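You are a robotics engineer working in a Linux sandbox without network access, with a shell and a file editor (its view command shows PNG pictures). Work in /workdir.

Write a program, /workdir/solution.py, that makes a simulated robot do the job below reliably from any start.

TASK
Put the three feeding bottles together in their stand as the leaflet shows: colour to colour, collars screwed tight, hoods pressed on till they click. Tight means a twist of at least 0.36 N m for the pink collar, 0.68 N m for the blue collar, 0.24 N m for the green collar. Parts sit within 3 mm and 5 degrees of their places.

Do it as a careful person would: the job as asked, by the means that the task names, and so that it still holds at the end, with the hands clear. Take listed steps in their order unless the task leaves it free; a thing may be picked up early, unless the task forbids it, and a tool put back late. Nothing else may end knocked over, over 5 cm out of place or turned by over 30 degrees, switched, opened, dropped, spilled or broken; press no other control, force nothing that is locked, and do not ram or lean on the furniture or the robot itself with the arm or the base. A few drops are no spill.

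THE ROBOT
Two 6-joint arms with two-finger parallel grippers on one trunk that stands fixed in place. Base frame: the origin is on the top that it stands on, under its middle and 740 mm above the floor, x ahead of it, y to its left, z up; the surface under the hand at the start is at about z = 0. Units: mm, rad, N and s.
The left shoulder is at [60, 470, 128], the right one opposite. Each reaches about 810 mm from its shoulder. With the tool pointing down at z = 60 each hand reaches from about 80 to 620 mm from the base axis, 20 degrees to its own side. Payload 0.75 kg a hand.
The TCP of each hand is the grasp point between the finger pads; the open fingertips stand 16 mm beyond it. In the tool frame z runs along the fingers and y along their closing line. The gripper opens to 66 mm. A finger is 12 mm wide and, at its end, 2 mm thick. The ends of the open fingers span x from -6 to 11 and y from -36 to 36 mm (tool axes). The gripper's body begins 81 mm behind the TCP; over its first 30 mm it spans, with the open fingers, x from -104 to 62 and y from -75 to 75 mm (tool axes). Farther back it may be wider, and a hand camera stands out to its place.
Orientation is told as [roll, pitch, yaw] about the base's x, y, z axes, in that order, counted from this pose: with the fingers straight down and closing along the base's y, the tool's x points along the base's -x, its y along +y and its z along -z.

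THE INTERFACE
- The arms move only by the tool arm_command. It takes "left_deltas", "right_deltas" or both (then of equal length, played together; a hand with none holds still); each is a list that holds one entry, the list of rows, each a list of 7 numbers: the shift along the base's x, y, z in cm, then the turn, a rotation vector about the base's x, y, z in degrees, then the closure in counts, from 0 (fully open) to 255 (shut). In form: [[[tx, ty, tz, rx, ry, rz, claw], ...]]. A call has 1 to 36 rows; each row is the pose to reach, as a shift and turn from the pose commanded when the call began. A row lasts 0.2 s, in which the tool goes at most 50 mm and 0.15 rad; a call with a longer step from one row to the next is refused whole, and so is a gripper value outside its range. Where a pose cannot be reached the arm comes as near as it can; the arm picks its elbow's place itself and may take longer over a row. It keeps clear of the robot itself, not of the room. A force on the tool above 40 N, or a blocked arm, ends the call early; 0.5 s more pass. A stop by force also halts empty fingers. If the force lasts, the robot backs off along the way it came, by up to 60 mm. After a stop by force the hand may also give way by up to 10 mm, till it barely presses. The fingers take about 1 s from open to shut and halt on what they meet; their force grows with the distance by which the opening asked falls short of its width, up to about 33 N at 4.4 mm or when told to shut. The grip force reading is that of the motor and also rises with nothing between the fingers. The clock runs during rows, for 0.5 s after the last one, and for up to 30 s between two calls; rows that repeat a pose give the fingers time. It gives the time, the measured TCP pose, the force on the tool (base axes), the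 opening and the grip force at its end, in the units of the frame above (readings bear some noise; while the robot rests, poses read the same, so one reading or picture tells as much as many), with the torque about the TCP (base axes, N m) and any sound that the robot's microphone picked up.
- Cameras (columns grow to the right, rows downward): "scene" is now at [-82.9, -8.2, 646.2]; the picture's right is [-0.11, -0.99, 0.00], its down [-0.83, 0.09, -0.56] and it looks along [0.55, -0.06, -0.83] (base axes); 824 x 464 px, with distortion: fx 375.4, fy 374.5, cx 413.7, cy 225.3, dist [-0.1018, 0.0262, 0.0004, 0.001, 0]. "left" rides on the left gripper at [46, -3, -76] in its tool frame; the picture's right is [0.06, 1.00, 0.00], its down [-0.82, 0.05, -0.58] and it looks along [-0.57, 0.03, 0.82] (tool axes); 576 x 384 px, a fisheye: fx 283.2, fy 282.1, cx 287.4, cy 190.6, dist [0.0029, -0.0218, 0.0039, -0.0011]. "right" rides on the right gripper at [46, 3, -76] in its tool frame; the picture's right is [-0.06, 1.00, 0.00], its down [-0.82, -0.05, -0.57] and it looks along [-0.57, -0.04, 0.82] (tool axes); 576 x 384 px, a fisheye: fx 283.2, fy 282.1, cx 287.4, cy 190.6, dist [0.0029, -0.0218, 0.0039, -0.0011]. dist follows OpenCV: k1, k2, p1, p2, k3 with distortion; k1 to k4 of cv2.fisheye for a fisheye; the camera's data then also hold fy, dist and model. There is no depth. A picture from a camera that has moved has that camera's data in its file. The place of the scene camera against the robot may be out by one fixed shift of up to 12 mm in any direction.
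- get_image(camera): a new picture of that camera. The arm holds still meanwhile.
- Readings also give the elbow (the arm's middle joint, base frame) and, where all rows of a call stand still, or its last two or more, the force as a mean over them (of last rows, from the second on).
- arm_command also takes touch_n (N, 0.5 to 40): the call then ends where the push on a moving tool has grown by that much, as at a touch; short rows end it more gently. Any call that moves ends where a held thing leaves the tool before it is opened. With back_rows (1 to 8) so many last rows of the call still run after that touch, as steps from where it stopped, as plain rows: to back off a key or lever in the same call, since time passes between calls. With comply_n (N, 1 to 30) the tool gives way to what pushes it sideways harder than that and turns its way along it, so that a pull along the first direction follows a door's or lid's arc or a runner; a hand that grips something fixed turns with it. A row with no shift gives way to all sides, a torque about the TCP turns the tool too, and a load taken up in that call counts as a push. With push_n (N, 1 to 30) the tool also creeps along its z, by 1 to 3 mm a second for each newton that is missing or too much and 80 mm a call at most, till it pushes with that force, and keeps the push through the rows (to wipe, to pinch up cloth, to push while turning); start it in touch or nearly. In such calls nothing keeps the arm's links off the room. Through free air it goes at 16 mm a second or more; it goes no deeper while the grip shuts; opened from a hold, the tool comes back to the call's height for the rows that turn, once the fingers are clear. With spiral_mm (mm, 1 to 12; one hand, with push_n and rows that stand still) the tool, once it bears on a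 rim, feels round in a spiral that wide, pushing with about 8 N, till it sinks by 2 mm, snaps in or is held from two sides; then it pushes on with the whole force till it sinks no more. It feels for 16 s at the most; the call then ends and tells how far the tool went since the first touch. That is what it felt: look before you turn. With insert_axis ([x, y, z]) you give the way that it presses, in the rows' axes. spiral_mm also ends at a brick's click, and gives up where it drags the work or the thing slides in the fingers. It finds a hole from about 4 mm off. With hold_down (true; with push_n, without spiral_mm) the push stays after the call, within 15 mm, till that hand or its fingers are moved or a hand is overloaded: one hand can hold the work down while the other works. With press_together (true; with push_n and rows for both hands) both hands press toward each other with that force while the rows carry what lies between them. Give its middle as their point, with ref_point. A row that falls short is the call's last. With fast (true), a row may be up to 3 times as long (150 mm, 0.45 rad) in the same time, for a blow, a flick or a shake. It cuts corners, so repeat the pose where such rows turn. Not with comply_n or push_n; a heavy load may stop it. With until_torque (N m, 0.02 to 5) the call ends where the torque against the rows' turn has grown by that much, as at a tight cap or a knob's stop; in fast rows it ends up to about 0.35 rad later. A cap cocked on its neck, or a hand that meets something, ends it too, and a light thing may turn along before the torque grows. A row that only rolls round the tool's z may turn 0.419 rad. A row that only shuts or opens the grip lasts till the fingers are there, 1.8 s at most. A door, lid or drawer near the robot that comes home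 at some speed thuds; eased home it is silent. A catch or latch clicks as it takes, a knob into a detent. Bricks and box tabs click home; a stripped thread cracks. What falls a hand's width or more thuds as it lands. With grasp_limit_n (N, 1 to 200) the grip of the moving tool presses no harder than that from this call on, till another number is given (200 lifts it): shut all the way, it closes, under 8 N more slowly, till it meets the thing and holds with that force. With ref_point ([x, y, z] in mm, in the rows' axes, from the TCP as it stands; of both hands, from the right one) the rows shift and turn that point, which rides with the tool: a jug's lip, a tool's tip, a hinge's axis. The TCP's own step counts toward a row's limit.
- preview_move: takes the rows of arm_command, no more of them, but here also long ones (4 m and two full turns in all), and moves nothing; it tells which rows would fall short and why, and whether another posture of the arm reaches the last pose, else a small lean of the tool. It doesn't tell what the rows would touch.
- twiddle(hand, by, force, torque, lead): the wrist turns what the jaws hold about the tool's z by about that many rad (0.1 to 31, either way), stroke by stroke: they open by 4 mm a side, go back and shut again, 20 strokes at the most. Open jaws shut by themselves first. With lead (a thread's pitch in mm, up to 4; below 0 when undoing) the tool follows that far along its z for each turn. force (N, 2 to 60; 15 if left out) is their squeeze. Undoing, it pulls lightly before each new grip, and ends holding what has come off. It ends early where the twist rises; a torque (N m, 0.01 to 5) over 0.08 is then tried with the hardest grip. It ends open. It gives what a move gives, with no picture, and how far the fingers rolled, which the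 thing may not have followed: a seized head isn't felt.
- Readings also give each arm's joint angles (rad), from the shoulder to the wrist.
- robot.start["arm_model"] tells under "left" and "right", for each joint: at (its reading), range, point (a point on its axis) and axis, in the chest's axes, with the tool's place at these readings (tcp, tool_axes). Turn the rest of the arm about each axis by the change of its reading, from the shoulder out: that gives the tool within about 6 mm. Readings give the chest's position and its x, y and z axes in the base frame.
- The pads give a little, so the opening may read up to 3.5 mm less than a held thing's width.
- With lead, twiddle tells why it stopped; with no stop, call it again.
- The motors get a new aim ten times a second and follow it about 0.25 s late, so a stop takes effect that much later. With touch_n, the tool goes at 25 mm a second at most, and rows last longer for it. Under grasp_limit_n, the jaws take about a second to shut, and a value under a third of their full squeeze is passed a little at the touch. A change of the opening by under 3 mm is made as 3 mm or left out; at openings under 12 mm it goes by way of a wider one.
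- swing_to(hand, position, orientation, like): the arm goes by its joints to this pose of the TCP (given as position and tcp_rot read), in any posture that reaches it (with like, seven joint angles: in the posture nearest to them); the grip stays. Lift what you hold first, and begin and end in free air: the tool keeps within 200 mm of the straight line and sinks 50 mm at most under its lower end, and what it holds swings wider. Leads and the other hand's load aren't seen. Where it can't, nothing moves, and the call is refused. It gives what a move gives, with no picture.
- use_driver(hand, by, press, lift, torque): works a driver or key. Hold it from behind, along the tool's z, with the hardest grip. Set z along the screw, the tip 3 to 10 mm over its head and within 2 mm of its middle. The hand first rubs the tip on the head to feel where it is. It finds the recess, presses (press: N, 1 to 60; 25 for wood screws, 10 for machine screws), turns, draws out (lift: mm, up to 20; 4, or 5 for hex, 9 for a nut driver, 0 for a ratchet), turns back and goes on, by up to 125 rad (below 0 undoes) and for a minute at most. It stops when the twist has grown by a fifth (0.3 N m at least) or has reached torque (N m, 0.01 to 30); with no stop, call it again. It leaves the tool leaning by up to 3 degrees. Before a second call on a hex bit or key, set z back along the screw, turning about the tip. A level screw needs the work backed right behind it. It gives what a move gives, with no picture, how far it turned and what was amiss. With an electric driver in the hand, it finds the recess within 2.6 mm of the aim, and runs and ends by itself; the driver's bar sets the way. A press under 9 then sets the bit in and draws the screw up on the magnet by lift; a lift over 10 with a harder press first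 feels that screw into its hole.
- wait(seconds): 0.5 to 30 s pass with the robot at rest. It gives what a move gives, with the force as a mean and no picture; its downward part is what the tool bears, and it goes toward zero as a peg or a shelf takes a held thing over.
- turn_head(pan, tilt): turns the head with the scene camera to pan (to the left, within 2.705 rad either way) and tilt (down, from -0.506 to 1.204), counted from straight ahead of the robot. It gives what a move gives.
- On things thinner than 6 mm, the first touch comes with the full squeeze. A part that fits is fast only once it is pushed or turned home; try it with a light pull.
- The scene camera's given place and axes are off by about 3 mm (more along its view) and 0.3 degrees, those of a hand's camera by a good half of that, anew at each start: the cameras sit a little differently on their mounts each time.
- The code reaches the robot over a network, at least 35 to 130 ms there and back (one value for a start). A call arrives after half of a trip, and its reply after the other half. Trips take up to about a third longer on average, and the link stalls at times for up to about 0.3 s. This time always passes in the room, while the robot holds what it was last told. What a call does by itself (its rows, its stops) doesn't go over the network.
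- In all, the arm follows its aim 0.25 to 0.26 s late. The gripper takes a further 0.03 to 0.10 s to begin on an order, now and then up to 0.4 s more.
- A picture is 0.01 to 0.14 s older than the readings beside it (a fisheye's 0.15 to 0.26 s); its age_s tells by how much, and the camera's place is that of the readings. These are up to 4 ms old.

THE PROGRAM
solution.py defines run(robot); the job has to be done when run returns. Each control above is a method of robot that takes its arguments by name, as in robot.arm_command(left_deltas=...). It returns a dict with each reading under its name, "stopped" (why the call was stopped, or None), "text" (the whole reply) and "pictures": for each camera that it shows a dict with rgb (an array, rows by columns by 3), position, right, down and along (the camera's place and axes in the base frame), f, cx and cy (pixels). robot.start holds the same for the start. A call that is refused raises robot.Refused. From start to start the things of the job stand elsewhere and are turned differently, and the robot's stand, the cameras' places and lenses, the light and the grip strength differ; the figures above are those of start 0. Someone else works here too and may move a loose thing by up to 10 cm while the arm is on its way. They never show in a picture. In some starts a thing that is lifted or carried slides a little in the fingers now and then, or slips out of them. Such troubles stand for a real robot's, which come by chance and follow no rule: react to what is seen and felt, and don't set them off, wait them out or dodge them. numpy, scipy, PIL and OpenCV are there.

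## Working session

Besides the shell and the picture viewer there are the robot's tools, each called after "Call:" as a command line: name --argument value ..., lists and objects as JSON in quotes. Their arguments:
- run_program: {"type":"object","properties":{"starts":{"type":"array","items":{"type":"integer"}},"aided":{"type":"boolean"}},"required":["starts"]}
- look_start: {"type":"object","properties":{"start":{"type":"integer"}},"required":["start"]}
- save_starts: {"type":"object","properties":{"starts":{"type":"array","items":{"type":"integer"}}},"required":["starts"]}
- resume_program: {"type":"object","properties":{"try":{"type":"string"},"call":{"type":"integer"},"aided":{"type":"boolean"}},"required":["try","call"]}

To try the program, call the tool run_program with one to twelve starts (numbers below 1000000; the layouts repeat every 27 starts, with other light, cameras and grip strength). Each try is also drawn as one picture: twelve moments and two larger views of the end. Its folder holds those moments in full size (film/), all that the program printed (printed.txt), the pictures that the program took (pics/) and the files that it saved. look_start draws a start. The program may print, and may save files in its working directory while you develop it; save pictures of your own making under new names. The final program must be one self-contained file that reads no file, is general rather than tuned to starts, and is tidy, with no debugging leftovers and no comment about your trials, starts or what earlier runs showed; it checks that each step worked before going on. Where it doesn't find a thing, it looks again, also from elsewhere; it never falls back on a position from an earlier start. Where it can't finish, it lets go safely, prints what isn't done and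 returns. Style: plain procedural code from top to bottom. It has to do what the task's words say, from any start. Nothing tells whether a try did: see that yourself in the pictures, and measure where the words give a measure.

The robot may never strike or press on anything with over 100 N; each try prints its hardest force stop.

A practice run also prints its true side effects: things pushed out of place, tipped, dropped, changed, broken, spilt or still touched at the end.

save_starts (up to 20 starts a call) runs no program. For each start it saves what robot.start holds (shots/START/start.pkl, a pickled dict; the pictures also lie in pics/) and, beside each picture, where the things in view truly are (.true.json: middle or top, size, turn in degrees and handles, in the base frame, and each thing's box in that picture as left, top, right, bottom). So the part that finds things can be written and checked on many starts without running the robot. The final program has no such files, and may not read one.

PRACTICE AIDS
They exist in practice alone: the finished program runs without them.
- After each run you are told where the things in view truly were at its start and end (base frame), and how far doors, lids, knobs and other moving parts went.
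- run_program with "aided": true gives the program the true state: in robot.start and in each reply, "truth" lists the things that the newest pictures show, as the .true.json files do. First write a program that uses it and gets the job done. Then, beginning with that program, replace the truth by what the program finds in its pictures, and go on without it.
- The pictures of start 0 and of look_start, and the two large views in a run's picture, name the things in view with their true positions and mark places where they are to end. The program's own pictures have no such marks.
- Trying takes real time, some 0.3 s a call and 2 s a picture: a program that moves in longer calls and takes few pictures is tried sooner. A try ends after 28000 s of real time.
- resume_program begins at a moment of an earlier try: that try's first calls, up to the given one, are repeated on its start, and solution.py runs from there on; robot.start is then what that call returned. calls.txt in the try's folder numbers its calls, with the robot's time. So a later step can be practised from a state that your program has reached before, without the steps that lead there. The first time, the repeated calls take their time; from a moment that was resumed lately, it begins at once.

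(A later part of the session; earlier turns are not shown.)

```bash
cd /workdir; cat src/p3*
```

```text
# ---------------------------------------------------------------- shapes

COLOURS = ("pink", "blue", "green")
MAT_TOP, PLATE_TOP = 8.0, 18.0

# Cross-sections: radius and height above the foot, anticlockwise.
PROFILES = {kind: np.array(points, float) for kind, points in {
    "ring": [(28, 0), (32, 0), (32.1, 22), (28, 22)],
    "bottle": [(0, 0), (26.5, 0), (26.8, 8), (25.6, 42), (27, 77), (27, 94), (20.3, 107), (20.3, 125), (0, 125)],
    "teat": [(0, 0), (14, 0), (17, 4), (17, 6), (20, 6), (20.2, 9), (14.6, 9), (14.6, 21.3), (12.2, 27),
             (7.9, 31), (5.2, 33.3), (5.6, 40), (4.7, 44), (2.4, 46), (0, 46)],
    "collar": [(22, 0), (27.3, 0), (27.5, 16), (24, 16), (23.7, 22.7), (15.7, 23), (15.7, 17), (22, 17)],
    "hood": [(0, 0), (26.8, 0), (27, 27.5), (20.2, 46), (12.5, 48.5), (0, 48.5)]}.items()}
HEIGHT = {kind: p[:, 1].max() for kind, p in PROFILES.items()}
RADIUS = {kind: p[:, 0].max() for kind, p in PROFILES.items()}
BAND = (77.0, 94.0)     # the only coloured stretch of a bottle

THINGS = []     # each: kind, colour, foot, axis, and the ring that it is seated over, if any
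ROOM = {}       # the mat, the leaflet and the cloth


def middle_of(thing):
    return thing["foot"] + thing["axis"] * HEIGHT[thing["kind"]] / 2


def name_of(thing):
    return thing["colour"] + " " + thing["kind"]


def lowest_point(kind, axis):
    """Height of the lowest point of a thing above its foot."""
    radius, height = PROFILES[kind].T
    return np.min(height * axis[2] - radius * np.hypot(axis[0], axis[1]))


def hull_points(thing):
    angles = np.arange(12) * np.pi / 6
    local = np.concatenate([np.column_stack([r * np.cos(angles), r * np.sin(angles), np.full(12, z)])
                            for r, z in PROFILES[thing["kind"]] if r > 0])
    return local @ frame_of(thing["axis"]).T + thing["foot"]


@lru_cache(None)
def section_image(kind):
    image = np.zeros((600, 160), np.uint8)
    cv2.fillPoly(image, [np.round((PROFILES[kind] + [0, 2]) * 4).astype(np.int32)], 1)
    return cv2.erode(image, np.ones((3, 3), np.uint8)).astype(bool)


def inside(kind, points):
    radius = np.minimum(np.hypot(points[..., 0], points[..., 1]) * 4 + 0.5, 159).astype(int)
    return section_image(kind)[np.clip((points[..., 2] + 2) * 4 + 0.5, 0, 599).astype(int), radius]


@lru_cache(None)
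def outline(kind, elevation_step, distance_step):
    """The outline seen from an eye in the thing's xz plane: points, outward normals, which are coloured."""
    distance, elevation = np.exp(distance_step / 12), np.radians(3 * elevation_step)
    eye = distance * np.array([np.cos(elevation), 0, np.sin(elevation)]) + UP * HEIGHT[kind] / 2
    step = np.clip(distance / 130, 1.5, 4)
    corners = PROFILES[kind]
    sides = np.roll(corners, -1, 0) - corners
    normals = unit(sides[:, ::-1] * [1, -1])
    pieces = []
    for i, (r, z) in enumerate(corners):
        angle = np.linspace(0, 2 * np.pi, int(2 * np.pi * r / step), endpoint=False)
        ring = np.column_stack([np.cos(angle), np.sin(angle), 0 * angle])
        before, after = (n[0] * (ring @ eye - r) + n[1] * (eye[2] - z) > 0 for n in normals[[i - 1, i]])
        band_edge = kind == "bottle" and z in BAND
        if band_edge:
            ring, out = ring[ring @ eye - r > 0.2 * distance], np.array([0, z - np.mean(BAND)])
        else:
            ring, out = ring[(before != after) & (sides[i - 1] @ normals[i] > 0)], normals[i - 1] + normals[i]
        pieces.append((ring * r + z * UP, np.cross(UP, ring), ring * out[0] + out[1] * UP, band_edge))
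        graze = (r * normals[i, 0] - normals[i, 1] * (eye[2] - z)) / (normals[i, 0] * eye[0] + 1e-9)
        if normals[i, 0] > 0.05 and abs(graze) < 1:
            count = max(1, int(np.linalg.norm(sides[i]) / step))
            for way in (1, -1):
                u = np.array([graze, way * np.sqrt(1 - graze ** 2), 0])
                run = np.tile(u * sides[i, 0] + sides[i, 1] * UP, (count, 1))
                points = u * r + z * UP + (np.arange(count)[:, None] + 0.5) / count * run
                pieces.append((points, run, 0 * run + u * normals[i, 0] + normals[i, 1] * UP, z == BAND[0]))
    points, runs, outs = (np.concatenate([p[k] for p in pieces]) for k in range(3))
    coloured = np.concatenate([np.full(len(p[0]), p[3] or kind != "bottle") for p in pieces])
    across = unit(np.cross(eye - points, runs))
    across *= np.sign(np.sum(across * outs, 1))[:, None]
    depths = np.concatenate([np.arange(1, 70, 1.5), -np.arange(1, 70, 1.5)])[:, None]
    hidden = inside(kind, (points + 0.3 * unit(outs))[:, None] + unit(eye - points)[:, None] * depths).any(1)
    keep = ~hidden | (coloured & (kind == "bottle"))
    return points[keep], across[keep], coloured[keep]


# ---------------------------------------------------------------- cameras

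FAR = 5000.0
MOUNT = {}      # per hand: its camera's place and axes in the tool frame, as told
GAINS = {}      # per camera: the white balance
ERRORS = np.zeros(42)
ERRORS_OF = {"left": slice(0, 18), "right": slice(18, 36), "scene": slice(36, 42)}
ARM_SPREAD = np.concatenate([np.radians([1, 1, 1, 3, 2, 4]), [3, 3, 2], [0.009] * 3, [1.5] * 3, [0.003] * 3])
ERROR_SPREAD = np.concatenate([ARM_SPREAD, ARM_SPREAD, [6] * 3, [0.006] * 3])


def told_pose(picture):
    u, _, v = np.linalg.svd(np.array([picture["right"], picture["down"], picture["along"]], float).T)
    return np.array(picture["position"], float), u @ v


def hand_camera(hand, arm, joints):
    tcp, axes = forward(arm, joints)[:2]
    return tcp + axes @ (MOUNT[hand][0] + arm["camera_shift"]), axes @ arm["camera_turn"] @ MOUNT[hand][1]


def camera_pose(view, errors):
    """Where a picture was truly taken from, given the errors of arms and cameras."""
    camera = view["camera"]
    error = errors[ERRORS_OF[camera]]
    if camera == "scene":
        return view["told"][0] + error[:3], turn(error[3:]) @ view["told"][1]
    return hand_camera(camera, arm_model(camera, error), view["joints"])


def project(view, points):
    x, y, z = np.moveaxis((points - view["place"]) @ view["axes"], -1, 0)
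    k = view["dist"]
    if view["fisheye"]:
        r = np.hypot(x, y) + 1e-9
        angle = np.arctan2(r, z)
        a = np.minimum(angle, 1.5) ** 2
        gain = angle * (1 + a * (k[0] + a * (k[1] + a * (k[2] + a * k[3])))) / r
        flat = [x * gain, y * gain]
    else:
        x, y = x / np.maximum(z, 1), y / np.maximum(z, 1)
        a = np.minimum(x * x + y * y, 4)
        gain = 1 + a * (k[0] + a * (k[1] + a * k[4]))
        flat = [x * gain + 2 * k[2] * x * y + k[3] * (a + 2 * x * x),
                y * gain + k[2] * (a + 2 * y * y) + 2 * k[3] * x * y]
    return np.stack(flat, -1) * view["focal"] + view["centre"]


def point_at(view, pixel, height):
    """Where the ray through a pixel comes down to a height; None if it doesn't."""
    aim = pixel
    for _ in range(8):
        flat = (aim - view["centre"]) / view["focal"]
        r = np.linalg.norm(flat) + 1e-9
        ray = view["axes"] @ np.append(flat, r / np.tan(r) if view["fisheye"] else 1)
        aim = aim + pixel - project(view, view["place"] + 100 * ray)
    if ray[2] > -0.15 or view["place"][2] < height:
        return None
    return view["place"] + ray * (height - view["place"][2]) / ray[2]


def sample(image, pixels):
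    flat = pixels.reshape(-1, pixels.shape[-2], 2).astype(np.float32)
    values = cv2.remap(image, flat[..., 0], flat[..., 1], cv2.INTER_LINEAR, borderMode=cv2.BORDER_REPLICATE)
    return values.reshape(pixels.shape[:-1] + image.shape[2:]).astype(np.float32)


def colour_share(view, rgb, colour):
    """How surely these values are of a colour, from 0 to 1."""
    r, g, b = np.moveaxis(rgb * GAINS[view["camera"]], -1, 0)
    top = np.maximum(np.maximum(r, g), b) + 25
    tests = {"pink": lambda: [(r - g, 0.08, 0.22), (b - g, -0.04, 0.03)],
             "green": lambda: [(g - np.maximum(r, b), 0.04, 0.2)],
             "blue": lambda: [(b - r, 0.22, 0.42), (b - g, 0.02, 0.08)],
             "latex": lambda: [(g - b, -0.02, 0.14), (r - g, -0.06, -0.01), (r - g, 0.3, 0.2)],
             "orange": lambda: [(r - g, 0.06, 0.12), (g - b, 0.12, 0.2)]}[colour]()
    lit = np.clip((top - 40) / 25, 0, 1)
    return lit * np.prod([np.clip((v / top - none) / (full - none), 0, 1) for v, none, full in tests], 0)


def clear_depths(view):
    """For each pixel: how far the camera sees there before an arm is in the way."""
    discs = []
    for hand in HANDS:
        centres, radii = arm_balls(hand, joints_now(hand), opening_now(hand))
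        if hand == view["camera"]:
            centres, radii = centres[:ON_FINGERS], radii[:ON_FINGERS]
        distances = np.linalg.norm(centres - view["place"], axis=1)
        sizes = 1.25 * view["focal"][0] * (radii + 2) / distances + 8
        discs += zip(distances - radii - 12, sizes, *np.clip(project(view, centres), -5000, 5000).T)
    depths = np.full(view["rgb"].shape[:2], FAR, np.float32)
    for depth, size, column, row in sorted(discs, reverse=True):
        cv2.circle(depths, (int(column), int(row)), int(size), float(depth), -1)
    if view["fisheye"]:
        rows, columns = np.indices(depths.shape)
        depths[np.hypot(columns - view["centre"][0], rows - view["centre"][1]) > 230] = 0
    depths[view["rgb"].max(2) >= 48] = FAR
    depths[[0, -1]], depths[:, [0, -1]] = 0, 0
    return cv2.erode(depths, np.ones((7, 7), np.uint8))


def take_view(robot, camera):
    """A new picture, with the place from which it was taken."""
    picture = robot.get_image(camera=camera)["pictures"][camera]
    view = {"camera": camera, "rgb": cv2.GaussianBlur(np.ascontiguousarray(picture["rgb"]), (0, 0), 0.7),
            "told": told_pose(picture), "fisheye": picture["model"] == "fisheye", "dist": picture["dist"],
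            "focal": np.array([picture["f"], picture["fy"]]), "centre": np.array([picture["cx"], picture["cy"]]),
            "play": 0.01, "shift": np.zeros(3)}
    if camera in HANDS:
        axes = view["told"][1] @ MOUNT[camera][1].T
        view["joints"] = joints_at(camera, view["told"][0] - axes @ MOUNT[camera][0], axes)
    view["place"], view["axes"] = camera_pose(view, ERRORS)
    view["clear_to"] = clear_depths(view)
    return view


# ---------------------------------------------------------------- fitting shapes to pictures

# Edges are sought mainly in the hue, which shading and shadows leave alone.
CONTRAST = np.array([[0.1, 1, 0.58], [0.1, -1, 0.58], [0.1, 0, -1.16]], np.float32)


def seen_outline(view, thing):
    """The part of a thing's outline that a picture can show, and how much of the whole that is."""
    frame = frame_of(thing["axis"])
    eye = (view["place"] - middle_of(thing)) @ frame
    distance = max(np.linalg.norm(eye), 45)
    frame = frame @ about(2, np.arctan2(eye[1], eye[0]))
    points, across, coloured = outline(
        thing["kind"], round(np.degrees(np.arcsin(eye[2] / distance)) / 3), round(12 * np.log(distance)))
    points, across = points @ frame.T @ thing.get("squash", LEVEL) + thing["foot"], across @ frame.T
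    pixels, beside = project(view, np.stack([points, points + 0.1 * across]))
    spots = np.clip(np.round(pixels), 0, np.array(view["clear_to"].shape[::-1]) - 1).astype(int)
    keep = view["clear_to"][spots[:, 1], spots[:, 0]] > np.linalg.norm(points - view["place"], axis=1)
    others = [t for t in THINGS if t is not thing] if keep.any() else []
    if others:
        rays, sight = unit(view["place"] - points), unit(view["place"] - middle_of(thing))
        offsets = np.array([middle_of(t) for t in others]) - middle_of(thing)
        depths = offsets @ sight
        misses = np.linalg.norm(offsets - depths[:, None] * sight, axis=1)
        for other, depth, miss in zip(others, depths, misses):
            half, alike = 20 + HEIGHT[other["kind"]] / 2, other["colour"] == thing["colour"]
            if miss < half + 20 + HEIGHT[thing["kind"]] / 2 and depth < distance and (alike or depth > -2 * half):
                steps = np.sum((middle_of(other) - points) * rays, 1)[:, None] + np.arange(-half, half, 2.5)
                local = (points[:, None] + steps[..., None] * rays[:, None] - other["foot"]) @ frame_of(other["axis"])
                keep &= ~(inside(other["kind"], local) & ((steps > 1) | (alike and other["kind"] != "bottle"))).any(1)
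    return {"points": points[keep], "across": across[keep], "coloured": coloured[keep], "pixels": pixels[keep],
            "normals": unit(beside - pixels)[keep], "scale": 10 * np.linalg.norm(beside - pixels, axis=1)[keep],
            "share": np.sum(keep & coloured) / max(coloured.sum(), 25)}


def find_edges(view, thing, line, reach):
    """For each outline point: how far outward the picture's edge lies (px), and how clear it is."""
    reach = np.clip(reach * np.median(line["scale"]), 1.8, 22)
    t = np.arange(-reach - 2.5, reach + 2.6, 0.5)
    rgb = sample(view["rgb"], line["pixels"][:, None] + t[:, None] * line["normals"][:, None])
    share = np.maximum(colour_share(view, rgb, thing["colour"]), np.clip((rgb.min(2) - 215) / 50, 0, 0.45))
    change = (rgb[:, 5:-3] - rgb[:, 3:-5]) @ CONTRAST
    change[~line["coloured"], :, 0] *= 4
    slope = np.linalg.norm(change, axis=2)
    drop = np.where(line["coloured"][:, None], np.clip(share[:, :-8] - share[:, 8:], 0, 1), 0.35)
    t = t[4:-4]
    peak = (slope[:, 1:-1] >= slope[:, :-2]) & (slope[:, 1:-1] > slope[:, 2:])
    merit = peak * (drop * np.sqrt(np.minimum(slope, 30)) * np.exp(-0.5 * (t / reach) ** 2))[:, 1:-1]
    i, j = np.arange(len(slope)), merit.argmax(1) + 1
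    a, b, c = slope[i, j - 1], slope[i, j], slope[i, j + 1]
    clarity = drop[i, j] * np.minimum(b / 6, 1) * (merit.max(1) > 0)
    offsets = t[j] + 0.25 * (a - c) / np.minimum(a - 2 * b + c, -1e-6)
    return np.where(clarity > 0.15, offsets, 0), np.where(clarity > 0.15, np.minimum(1.5 * clarity, 1), 0)


def support(things, views):
    """Which share of the things' visible outline the pictures bear out, and how many outlines' worth they show."""
    scores, weights = [0.0], [1e-9]
    for view in views:
        for thing in things:
            line = seen_outline(view, thing)
            if line["share"] > 0.12:
                offsets, clarity = find_edges(view, thing, line, 2)
                found = (clarity > 0) & (np.abs(offsets) < 0.7 + 0.7 * line["scale"])
                glass = ~line["coloured"]
                score = found[~glass].mean()
                scores.append(score * (0.7 + 0.4 * found[glass].mean()) if glass.any() else score)
                weights.append(line["share"] * np.clip(np.median(line["scale"]), 0.3, 1))
    return np.average(scores, weights=weights), sum(weights)


def best_shift(view, things, reach):
    """The shift in the picture (px) that lays the things' outlines best on their colours, and how well."""
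    steps = np.linspace(-reach, reach, 2 * min(int(reach / 1.5), 24) + 1)
    shifts = np.column_stack(combinations(steps, steps))[:, None]
    total, count = np.zeros(len(shifts)), 0
    for thing in things:
        line = seen_outline(view, thing)
        chosen = np.flatnonzero(line["coloured"])[::max(1, line["coloured"].sum() // 40)]
        if len(chosen) > 8:
            if thing["colour"] not in view:
                view[thing["colour"]] = (255 * colour_share(view, view["rgb"], thing["colour"])).astype(np.uint8)
            pixels, off = line["pixels"][chosen] + shifts, line["normals"][chosen] * (1.5 + reach / 24)
            total += (sample(view[thing["colour"]], pixels - off) - sample(view[thing["colour"]], pixels + off)).sum(1)
            count += 255 * len(chosen)
    best = np.argmax(total * np.exp(-0.15 * np.sum(shifts[:, 0] ** 2, 1) / reach ** 2))
    return shifts[best, 0], total[best] / max(count, 1)


def move_things(things, shift, rotation=np.eye(3), pivot=np.zeros(3)):
    for thing in things:
        thing["foot"] = pivot + rotation @ (thing["foot"] - pivot) + shift
        thing["axis"] = rotation @ thing["axis"]


def slide_to_colours(view, things, reach):
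    """Slides things level, by up to reach (mm), to where a picture shows their colours."""
    middle = np.mean([t["foot"] + t["axis"] * colour_height(t["kind"]) for t in things], 0)
    shift, merit = best_shift(view, things, reach * view["focal"][0] / np.linalg.norm(middle - view["place"]))
    point = point_at(view, project(view, middle) + shift, middle[2])
    if point is None:
        return 0.0
    move_things(things, point - middle)
    return merit


def colour_height(kind):
    return np.mean(BAND) if kind == "bottle" else 0.45 * HEIGHT[kind]


def camera_slopes(view):
    """How the world seems to shift and turn in a picture with each of the errors."""
    if "slopes" not in view:
        view["slopes"] = np.zeros((6, len(ERRORS)))
        place, axes = camera_pose(view, ERRORS)
        for i in range(len(ERRORS))[ERRORS_OF[view["camera"]]]:
            p, r = camera_pose(view, ERRORS + 1e-5 * (np.arange(len(ERRORS)) == i))
            spin = (r @ axes.T)[[2, 0, 1], [1, 2, 0]]
            view["slopes"][:, i] = -np.concatenate([p - place + np.cross(place, spin), spin]) / 1e-5
    return view["slopes"]


def robust_step(rows, misses, weights, tolerance, spread, so_far):
    """A least-squares step that heeds the prior spread and discounts misses beyond the tolerance."""
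    step = np.zeros(len(spread))
    for slack in (3, 1.5, 1, 1):
        weighted = rows.T * (weights / (1 + ((misses - rows @ step) / (slack * tolerance)) ** 2))
        step = np.linalg.solve(weighted @ rows + np.diag(spread ** -2.0), weighted @ misses - so_far / spread ** 2)
    return step


def correct_cameras(step, views):
    ERRORS[:] += step
    for hand in HANDS:
        ARM[hand] = arm_model(hand, ERRORS[ERRORS_OF[hand]].copy())
    for view in views:
        view["place"], view["axes"] = camera_pose(view, ERRORS)


def adjust(bodies, views, reaches, calibrate=False):
    """Fits rigid bodies to the edges in the pictures, and with them the arms' errors or else the cameras' play.

    A body is its things, the spread of its shift (mm) and turn (degrees), and the axes of that spread.
    """
    first = 6 * len(bodies)
    spread = np.concatenate([np.array(body[1]) * np.repeat([1, np.pi / 180], 3) for body in bodies]
                            + [ERROR_SPREAD if calibrate else np.repeat([view["play"] for view in views], 3)])
    so_far = np.append(np.zeros(first), ERRORS if calibrate else [view["shift"] for view in views])
    for reach in reaches:
        terms = []
        pivots = [np.mean([t["foot"] + t["axis"] * min(colour_height(t["kind"]), 40) for t in b[0]], 0) for b in bodies]
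        for i, (things, _, axes) in enumerate(bodies):
            for (k, view), thing in product(enumerate(views), things):
                line = seen_outline(view, thing)
                if line["share"] < 0.1:
                    continue
                offsets, clarity = find_edges(view, thing, line, reach)
                if clarity[line["coloured"]].mean() < 0.2:
                    continue
                push = line["across"] * line["scale"][:, None]
                rows = np.zeros((len(push), len(spread)))
                rows[:, 6 * i:6 * i + 6] = np.hstack([push @ axes, np.cross(line["points"] - pivots[i], push) @ axes])
                if calibrate:
                    rows[:, first:] = np.hstack([push, np.cross(line["points"], push)]) @ camera_slopes(view)
                else:
                    rows[:, first + 3 * k:first + 3 * k + 3] = -push
                noise = 0.35 + 0.2 * line["scale"]
                terms.append((rows, offsets, clarity ** 2 / noise ** 2 * min(1, 20 / len(push)), noise * (0.7 + reach / 3)))
        if not terms:
            return
        step = robust_step(*map(np.concatenate, zip(*terms)), spread, so_far)
        so_far += step
        for i, (things, _, axes) in enumerate(bodies):
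            move_things(things, axes @ step[6 * i:6 * i + 3], turn(axes @ step[6 * i + 3:6 * i + 6]), pivots[i])
        if calibrate:
            correct_cameras(step[first:], views)
        else:
            for view, shift in zip(views, step[first:].reshape(-1, 3)):
                view.update(place=view["place"] + shift, shift=view["shift"] + shift)
```

```bash
cd /workdir; cat src/p5*
```

```text
# ---------------------------------------------------------------- planning

PARTS = ("bottle", "teat", "collar", "hood")    # in the leaflet's order
GRIP_POINT = np.array([3.0, 0.0, 8.0])          # the middle of the pads, in tool axes
APPROACH = 70                                   # how far a hand comes and goes along its fingers
GRIP_HEIGHT = {"ring": 17, "bottle": 86, "teat": 23.5, "collar": 11, "hood": 15}
OPENING = {"ring": 22, "bottle": 66, "teat": 46, "collar": 66, "hood": 66}
LIFT = {"ring": 80, "bottle": 52, "teat": 45, "collar": 62, "hood": 55}
SEAT = {"bottle": 0, "teat": 119, "collar": 117.5, "hood": 128}     # above the ring's foot
THREAD_DEPTH, THREAD_TURN = 6, 760              # mm and degrees from laid on to tight

# Cylinders (radius, from, to) that cover a thing at rest; circles of balls (spread, height, radius) in the hand.
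BULK = {"ring": [(32, 0, 22), (50, -10, 0)], "bottle": [(27, 0, 104), (20.5, 104, 125)],
        "teat": [(20.2, 0, 9), (14.6, 9, 27), (6, 27, 46)], "collar": [(27.5, 0, 23)],
        "hood": [(27, 0, 36), (21, 36, 48.5)]}
LOAD = {"ring": [(28, 6, 24)], "bottle": [(13, 13, 15), (0, 42, 29), (0, 76, 29), (0, 106, 24)],
        "teat": [(10, 7, 11), (0, 32, 15)], "collar": [(14, 11.5, 14)], "hood": [(13, 13, 15), (0, 26, 26)]}
HELD = {hand: [] for hand in HANDS}     # what a hand carries: each thing, with its foot and axis in tool axes
PEDESTALS = np.array([[60, side * 470, 100, 0, 0, 1, 115, 100] for side in (1, -1)])
BAND_IN_VIEW = 12       # from this tilt of the grip on, the hand's camera shows a bottle's band
MISFIRES = []           # hand, TCP and tool axes of each grip that has come to nothing
CHANCE = np.random.default_rng(1)


def without(things, some):
    return [t for t in things if not any(t is s for s in some)]


def rings():
    """The stand's rings, from one end to the other."""
    found = sorted((t for t in THINGS if t["kind"] == "ring"), key=name_of)
    if len(found) == 3:
        middle = min(found, key=lambda t: sum(np.linalg.norm(t["foot"] - o["foot"]) for o in found))
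        found = without(found, [middle])
        found.insert(1, middle)
    return found


def ring_of(colour):
    return next(ring for ring in rings() if ring["colour"] == colour)


def stack_of(colour, things=THINGS):
    """The parts that are seated over a ring, from the bottom up."""
    return sorted((t for t in things if t["ring"] == colour), key=lambda t: PARTS.index(t["kind"]))


def carried():
    return [thing for hand in HANDS for thing, _, _ in HELD[hand]]


def loose_parts():
    return without([t for t in THINGS if t["kind"] != "ring" and not t["ring"]], carried())


def seat_of(kind, ring):
    """A part as it sits in its place over a ring."""
    return {"kind": kind, "colour": "latex" if kind == "teat" else ring["colour"],
            "foot": ring["foot"] + SEAT[kind] * UP, "axis": UP, "ring": ring["colour"]}


def filled(stand, last="collar"):
    """The stand with all parts in it up to a kind."""
    return stand + [seat_of(kind, ring) for ring in stand for kind in PARTS[:PARTS.index(last) + 1]]


def obstacles(things):
    rows = [[*(t["foot"] + t["axis"] * (low + high) / 2), *t["axis"], radius, (high - low) / 2]
            for t in things for radius, low, high in BULK[t["kind"]]]
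    return np.array(rows + ROOM["cloth"]).reshape(-1, 8)


def load_balls(hand):
    rows = [[*(foot + frame_of(axis) @ [spread * np.cos(a), spread * np.sin(a), height]), radius]
            for thing, foot, axis in HELD[hand] for spread, height, radius in LOAD[thing["kind"]]
            for a in np.arange(6 if spread else 1) * np.pi / 3]
    return np.array(rows).reshape(-1, 4)


def clearance(centres, radii, things, floor_weight):
    """The least gap between each set of balls and the things and the room."""
    gaps = cylinder_distances(centres, obstacles(things))
    for box in ("leaflet", "easel"):
        gaps = np.minimum(gaps, box_distances(centres, ROOM[box]) - 8)
    gaps[..., :-ON_LINKS] = np.minimum(gaps[..., :-ON_LINKS], cylinder_distances(centres[..., :-ON_LINKS, :], PEDESTALS))
    floor = np.minimum(centres[..., 2], box_distances(centres, ROOM["mat"]))
    return np.minimum(gaps - radii, floor_weight * (floor - radii)).min(-1)


def stations(hand, tcp, axes, lift):
    """The joints at a grip, on the way to it, and lifted from it."""
    back = APPROACH * axes[..., 2]
    places = [tcp, tcp - back / 2, tcp - back] + [tcp + share * lift * UP for share in (0.5, 1) if lift]
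    return inverse(ARM[hand], np.array(places), axes)


def rate_grips(hand, tcp, axes, opening, lift, things, touched, least=2):
    """How well a hand can come to each of some poses and lift from there; 0 where it can't."""
    joints = stations(hand, tcp, axes, lift)
    room, gap = joint_room(joints).min(0) + 0.01 * (2 - least), np.full(len(tcp), 22.0)
    for station in joints:
        left = (room > 0) & (gap > least)
        if left.any():
            centres, radii = arm_balls(hand, station[left], opening)
            gap[left] = np.min([gap[left], clearance(centres, radii, without(things, touched), 3), np.min(
                cylinder_distances(centres[:, ON_FINGERS:], obstacles(touched)) - radii[ON_FINGERS:], 1)], 0)
    return (room > 0) * (gap > least) * (12 * np.log1p(np.maximum(gap, 0) / 4) + 25 * np.clip(room, 0, 0.3))


def is_over(thing, other):
    return np.linalg.norm((middle_of(thing) - other["foot"])[:2]) < 25


def rate_at(hand, place, tcp, axes, things, least=2):
    """Rates grips on a part at this place, where the fingers may come near it and the parts under it."""
    touched = [place] + [t for t in things if t["ring"] and is_over(place, t)]
    return rate_grips(hand, tcp, axes, OPENING[place["kind"]], LIFT[place["kind"]], things, touched, least)


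TILTS = np.r_[-22.5:46:7.5, 50, 54, 57.5, 61, 64, 68, 75:151:7.5]     # finest where the arms reach farthest
HEADINGS = np.arange(0, 360, 7.5)
GRIPS = tool_axes(*combinations(TILTS, HEADINGS)[::-1])     # relative to an upright part


def grip_tcp(thing, axes):
    """The TCP at a grip; a part that is awkward to get at is taken with the fingertips, a bottle by its waist."""
    height, spot = GRIP_HEIGHT[thing["kind"]], GRIP_POINT
    if thing.get("awkward"):
        height, spot = (50, spot) if thing["kind"] == "bottle" else (height, spot + [0, 0, 4])
    return thing["foot"] + thing["axis"] * height - axes @ spot


def grip_table(hand, place, things):
    """The rating of each grip on a part, by tilt and heading against its axis."""
    axes = frame_of(place["axis"]) @ GRIPS
    tcp = grip_tcp(place, axes)
    merit = rate_at(hand, place, tcp, axes, things)
    for _, spot, turned in (misfire for misfire in MISFIRES if misfire[0] == hand):
        unlike = np.sum((axes - turned) ** 2, (1, 2)) / 0.3 + np.sum((tcp - spot) ** 2, 1) / 400
        merit *= 1 - 0.5 * np.exp(-unlike)
    return merit.reshape(len(TILTS), -1)


def best_link(thing, goal, things):
    """Merit, hand and tool axes of the best grip that takes a part from where it is to a goal."""
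    best, link, goal = 0, (0, None, None), dict(goal, awkward=thing.get("awkward"))
    for hand in HANDS:
        here = grip_table(hand, thing, things)
        if here.any():
            a, b = here.max(1), grip_table(hand, goal, without(things, [thing])).max(1)
            merit = a * b / (a + b + 1e-9) * (1 - np.abs(TILTS - 20) / 250)
            if thing["kind"] == "bottle" and goal["ring"]:
                merit *= TILTS > BAND_IN_VIEW
            liking = merit * np.where(TILTS > 38, 0.7, 1)
            i = liking.argmax()
            if liking[i] > best:
                best, link = liking[i], (merit[i], hand, frame_of(thing["axis"]) @ GRIPS[i * len(HEADINGS) + here[i].argmax()])
    return link


def placing_pose(hand, goal, thing, foot, axis):
    """The best TCP and tool axes that bring a part, which sits so in the hand, to a goal; None if there are none."""
    axes = frame_of(goal["axis"]) @ about(2, np.radians(HEADINGS)) @ frame_of(axis).T
    merit = rate_at(hand, goal, goal["foot"] - axes @ foot, axes, without(THINGS, [thing]))
    best = axes[merit.argmax()]
    return (goal["foot"] - best @ foot, best) if merit.any() else None


def watching_joints(hand, seat, poses):
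    """Joints with which a hand's camera shows a seat from the side, clear of the other hand's poses; or None."""
    other, target = OTHER[hand], seat["foot"] + 35 * UP
    centres, radii = arm_balls(other, np.vstack([joints_now(other)] + [stations(other, *pose, 60) for pose in poses]), 66)
    headings, tilts, distances = combinations(ARM[hand]["sense"] * np.arange(34, 147, 14), [18, 30, 42], [220, 270, 330])
    axes = tool_axes(headings, tilts)
    tcp = target - distances[:, None] * (axes @ unit(np.array([-1, 0, 1]))) - axes @ MOUNT[hand][0]
    joints = np.vstack([joints_now(hand), inverse(ARM[hand], tcp, axes)])
    tcp, axes = forward(ARM[hand], joints)[:2]
    rays = target - tcp - axes @ MOUNT[hand][0]
    x, y, z = np.einsum("ni,nij->jn", unit(rays), axes)
    balls = arm_balls(hand, joints, 66)
    gaps = np.minimum(clearance(*balls, without(THINGS, carried()), 0.6),
                      ball_gaps(*balls, centres.reshape(-1, 3), np.tile(radii, len(centres))) - 15)
    gaps[0] += 6
    across = unit(np.cross(UP, rings()[2]["foot"] - rings()[0]["foot"]))
    merit = (unit(rays) @ across) ** 2 / np.maximum(np.linalg.norm(rays, axis=1), 240) * np.r_[1.45, np.ones(len(tilts))]
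    merit *= (np.abs(np.degrees(np.arctan2(-x, z)) - 45) < 15) & (np.abs(y) < 0.45) & (gaps > 22) & (joint_room(joints) > 0.05)
    return joints[merit.argmax()] if merit.any() else None


def off_stand(points, stand):
    """Level distance from the line between the outer rings."""
    a, b = stand[0]["foot"][:2], stand[2]["foot"][:2]
    along = np.clip((points[..., :2] - a) @ (b - a) / np.sum((b - a) ** 2), 0, 1)
    return np.linalg.norm(points[..., :2] - a - along[..., None] * (b - a), axis=-1)


def free_places(thing, stand, axes, hands, for_both=False):
    """Places on the mat where these hands, or both, can let a part wait with one of some axes; the best first."""
    spots = np.column_stack(combinations(np.arange(330, 641, 15.0), np.arange(-450, 451, 15.0), [MAT_TOP + 20]))
    others = obstacles(without(THINGS, [thing]))
    others[:, 6] += 0.15 * others[:, 7]
    room = cylinder_distances(spots, others)
    reaches = [np.linalg.norm(spots - ARM[hand]["shoulder"], axis=1) for hand in (HANDS if for_both else hands)]
    reach = np.max(reaches, 0) if for_both else np.min(reaches, 0)
    merit = (np.minimum(room, 85) + 0.5 * np.minimum(off_stand(spots, stand), 210)
             - 0.03 * np.linalg.norm(spots - thing["foot"], axis=1) - 0.08 * np.abs(spots[:, 0] - 470))
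    merit *= (on_mat(spots) > 34) & (off_stand(spots, stand) > 105) & (room > 42) & (reach < 740)
    merit *= (np.linalg.norm((spots - middle_of(thing))[:, :2], axis=1) > 30) & (off_stand(spots, rings()) > 105)
    places = []
    while merit.max() > 0 and len(places) < 24:
        spot = spots[merit.argmax()]
        merit *= np.linalg.norm(spots - spot, axis=1) > 44
        for axis in axes:
            foot = spot - axis * HEIGHT[thing["kind"]] / 2
            foot[2] = MAT_TOP - lowest_point(thing["kind"], axis)
            places.append({"kind": thing["kind"], "colour": thing["colour"], "foot": foot, "axis": axis, "ring": None})
    return places


def is_vacant(place):
    return cylinder_distances(hull_points(place), obstacles(without(THINGS, carried()))).min() > 4


def reaches_seat(place, part, stand):
    """Whether a part can be taken from a place straight to a seat in this stand when its turn comes."""
    kind = part["kind"]
    later = filled(stand, kind) + [t for t in without(loose_parts(), [part]) if PARTS.index(t["kind"]) >= PARTS.index(kind)]
    return any(best_link(place, seat_of(kind, ring), later)[0] > 4
               for ring in stand if part.get("for", part["colour"]) in (ring["colour"], "latex"))


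def settled(place):
    """Where a part ends that is let go at a place: one that leans a little on the mat drops upright."""
    if lean_of(place["axis"]) > 20 or on_mat(place["foot"]) < 28:
        return place
    return dict(place, foot=np.append(place["foot"][:2], MAT_TOP), axis=UP)


def waiting_place(part, stand, lying=False, last_stop=True):
    """A place to which a part can be moved now, upright or on its side; from the last stop it gets to its seat."""
    hands = [hand for hand in HANDS if grip_table(hand, part, THINGS).any()]
    leaning = [unit(UP + lean * unit((part["foot"] - ARM[hand]["shoulder"]) * [1, 1, 0])) for hand in hands for lean in (0.15, 0.3)]
    stances = [postures(part["kind"], True)[2::3]] if lying else [[UP]] + [leaning] * (part["kind"] != "bottle")
    for axes, for_both in product(stances, (False, True)) if hands else ():
        for place in free_places(part, stand, axes, hands, for_both):
            if best_link(part, place, THINGS)[0] > 3 and (not last_stop or reaches_seat(settled(place), part, stand)):
                return place
    return None


def bearing(hand, point):
    x, y, _ = point - ARM[hand]["shoulder"]
    return np.degrees(np.arctan2(y, x))


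def screw_plan(ring, things):
    """How one hand holds a bottle while the other turns its collar: the turner's tilt, first heading and stroke."""
    touched = stack_of(ring["colour"], things)
    best, plan = 0, None
    for turner in HANDS:
        holder = OTHER[turner]
        tilts, headings = combinations([4, 11, 18, 25, 32], bearing(turner, ring["foot"]) + np.arange(-110, 111, 5))
        axes = tool_axes(headings, tilts)
        tcp = ring["foot"] + (SEAT["collar"] + 8) * UP - axes @ GRIP_POINT
        joints = inverse(ARM[turner], tcp, axes)
        usable = (rate_grips(turner, tcp, axes, 66, 0, things, touched) > 10) & (joints[:, 1] < 1.13) & (joints[:, 2] > 0.6)
        if not usable.any():
            continue
        turning = arm_balls(turner, joints[usable], 66)
        leans, ways, heights = combinations([58, 67, 76, 85], bearing(holder, ring["foot"]) + np.arange(-60, 61, 6), [46, 58, 70, 82])
        hold_axes = tool_axes(ways, leans)
        hold_tcp = ring["foot"] + heights[:, None] * UP - hold_axes @ GRIP_POINT
        merit = rate_grips(holder, hold_tcp, hold_axes, 66, 0, things, touched)
        for i in np.argsort(-merit * (1 + 0.3 * np.sin(np.arange(len(merit)) ** 2)))[:min(20, np.sum(merit > 0))]:
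            free = usable.copy()
            holding = arm_balls(holder, inverse(ARM[holder], hold_tcp[i], hold_axes[i]), 54)
            free[usable] = ball_gaps(*turning, *holding) > (10 if leans[i] > 70 else 22)
            runs = free.reshape(5, -1).astype(int)
            for k in range(1, runs.shape[1]):
                runs[:, k] *= runs[:, k - 1] + 1
            strokes = 5 * (runs.ravel() - 1)
            worth = (strokes >= 20) * (np.minimum(strokes, 110) + 0.01 * strokes - 0.6 * tilts + 2.5 * merit[i])
            j = worth.argmax()
            if worth[j] > best:
                stroke = min(strokes[j], 110)
                best, plan = worth[j], {"turner": turner, "tilt": tilts[j], "stroke": stroke,
                                        "first": headings[j] - (strokes[j] - stroke) / 2,
                                        "hold_axes": hold_axes[i], "hold_height": heights[i], "hold_merit": merit[i]}
    return plan


def fit_for_work(stand, demand):
    """Whether both hands have room to work on all three bottles in a stand that stands so."""
    for ring in sorted(stand, key=lambda r: -r["foot"][0]):
        plan = screw_plan(ring, filled(stand))
        if not plan or plan["stroke"] < 55 * demand or plan["hold_merit"] < 15 * demand:
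            return False
        tables = [grip_table(hand, seat_of("collar", ring), filled(stand)) for hand in HANDS]
        if min(np.sum(table.max(1) > 10) for table in tables) < 3 * demand:
            return False
    return True


def in_the_way(part, stand):
    """Whether a part lies where the stand is to go, or couldn't be brought to its seat there."""
    return (stand[1] is not rings()[1] and off_stand(hull_points(part), stand).min() < 60) or not reaches_seat(part, part, stand)


def stand_places():
    """Places for the stand, lengthwise between the arms, each with a guess at the trouble it brings."""
    parts = np.array([[t["foot"] + t["axis"] * HEIGHT[t["kind"]] * share for share in (0.2, 0.8)] for t in loose_parts()])
    found = []
    for x, y, yaw in product((450, 462, 478, 500), (-110, -85, -60, -35, 35, 60, 85, 110), range(-30, 31, 10)):
        feet = np.array([x, y, PLATE_TOP]) + np.outer([-85, 0, 85], about(2, np.radians(yaw))[:, 0])
        if on_mat(feet).min() > 14 and box_distances(feet, ROOM["leaflet"]).min() > 58:
            stand = [dict(ring, foot=foot) for ring, foot in zip(rings(), feet)]
            crowding = np.sum(np.clip((120 - off_stand(parts.reshape(-1, 2, 3), stand).min(1)) / 35, 0, 1))
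            awkward = (x - 450) / 50 + abs(abs(feet[2, 1]) - 48) / 30 + abs(yaw) / 50
            found.append((crowding + awkward + max(27 - on_mat(feet).min(), 0) / 8, stand))
    return sorted(found, key=lambda f: f[0])


def best_stand_place(demand):
    """The stand as it had best stand: fit for work, within reach, and with the fewest parts to move first."""
    least, best, weighed = 99, None, 0
    for guess, stand in stand_places():
        if weighed >= 8 and least < 3 or weighed >= 20 or least < 0.3 * guess:
            break
        if fit_for_work(stand, demand):
            weighed += 1
            for goal in (stand, [dict(ring, foot=other["foot"]) for ring, other in zip(stand, stand[::-1])]):
                trouble = 0.3 * guess + (0 if stand_link(goal)[0] > 5 else 7)
                for part in loose_parts():
                    if trouble < least and in_the_way(part, goal):
                        trouble += 1 if trouble + 1 >= least or waiting_place(part, goal) else 4
                if trouble < least:
                    least, best = trouble, goal
    return best


def stand_link(goal):
    """Merit, hand and the two poses for carrying the stand to a goal by the wall of its middle ring."""
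    stand = rings()
    headings, tilts, sides = combinations(np.arange(0, 360, 10), [-15, 0, 10, 20, 30], [-30, 30])
    axes = tool_axes(headings, tilts)
    tcp = grip_tcp(stand[1], axes) + sides[:, None] * axes[..., 1]
    yaws = [np.arctan2(*(s[2]["foot"] - s[0]["foot"])[1::-1]) for s in (stand, goal)]
    rotation = about(2, yaws[1] - yaws[0])
    end = goal[1]["foot"] + (tcp - stand[1]["foot"]) @ rotation.T, rotation @ axes
    staying = [t for t in loose_parts() if off_stand(hull_points(t), goal).min() >= 60]
    best = 0, None, None, None
    for hand in HANDS:
        a = rate_grips(hand, tcp, axes, OPENING["ring"], LIFT["ring"], staying + stand, [stand[1]])
        b = rate_grips(hand, *end, OPENING["ring"], LIFT["ring"], staying + goal, [goal[1]])
        merit = a * b / (a + b + 1e-9) * (1 - np.abs(tilts - 10) / 100)
        i = merit.argmax()
        if merit[i] > best[0]:
            best = merit[i], hand, (tcp[i], axes[i]), (end[0][i], end[1][i])
    return best


def travel_gaps(hand, joints):
    """The room around an arm on its way, with what it carries."""
    balls = arm_balls(hand, joints, opening_now(hand) if HELD[hand] else 66, load_balls(hand))
    other = arm_balls(OTHER[hand], joints_now(OTHER[hand]), 66)
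    return np.minimum(clearance(*balls, without(THINGS, carried()), 0.6), ball_gaps(*balls, *other) - 8)


def route(hand, goal):
    """Corners of a free way from the arm's joints to others; None if none is found."""
    arm, ends = ARM[hand], np.array([joints_now(hand), goal])
    tcp, axes = forward(arm, ends)[:2]
    inward = unit((arm["shoulder"] - tcp) * [1, 1, 0])
    nodes = [inverse(arm, tcp + rise * UP + pull * inward - back * axes[..., 2], axes)
             for rise, pull, back in product((0, 40, 100, 180), (0, 60, 150), (0, 60))][1:]
    nodes.append(ends[0] + CHANCE.random((40, 6)) * (ends[1] - ends[0]) + CHANCE.normal([0, -0.35, 0, 0, 0, 0], 0.2, (40, 6)))
    nodes = np.vstack([ends, np.clip(np.vstack(nodes), JOINT_LOW, JOINT_HIGH)])
    gaps = travel_gaps(hand, nodes)
    places, turned = forward(arm, nodes)[:2]
    swings = np.arccos(np.clip((np.einsum("aij,bij->ab", turned, turned) - 1) / 2, -1, 1))
    cost = (np.hypot(np.linalg.norm(places - places[:, None], axis=2) / 42, swings / 0.13)
            + np.abs(nodes - nodes[:, None]).max(2) + 1 + np.maximum(30 - gaps, 0) / 10)
    cost[:, gaps < min(gaps[:2].min(), 14)] = np.inf
    free = set()
    for _ in range(400):
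        before = dijkstra(cost, indices=0, return_predecessors=True)[1]
        if before[1] < 0:
            break
        way = [1]
        while way[0] != 0:
            way.insert(0, before[way[0]])
        for a, b in zip(way, way[1:]):
            if (a, b) not in free:
                joints = np.linspace(nodes[a], nodes[b], int(4 * cost[a, b]))
                away = np.linalg.norm(forward(arm, joints)[0][:, None] - tcp, axis=2)
                if np.any(travel_gaps(hand, joints) < np.minimum((gaps[:2] - 2 + 0.12 * away).min(1), 16)):
                    cost[a, b] = np.inf
                    break
                free.add((a, b))
        else:
            return nodes[way]
    return None
```

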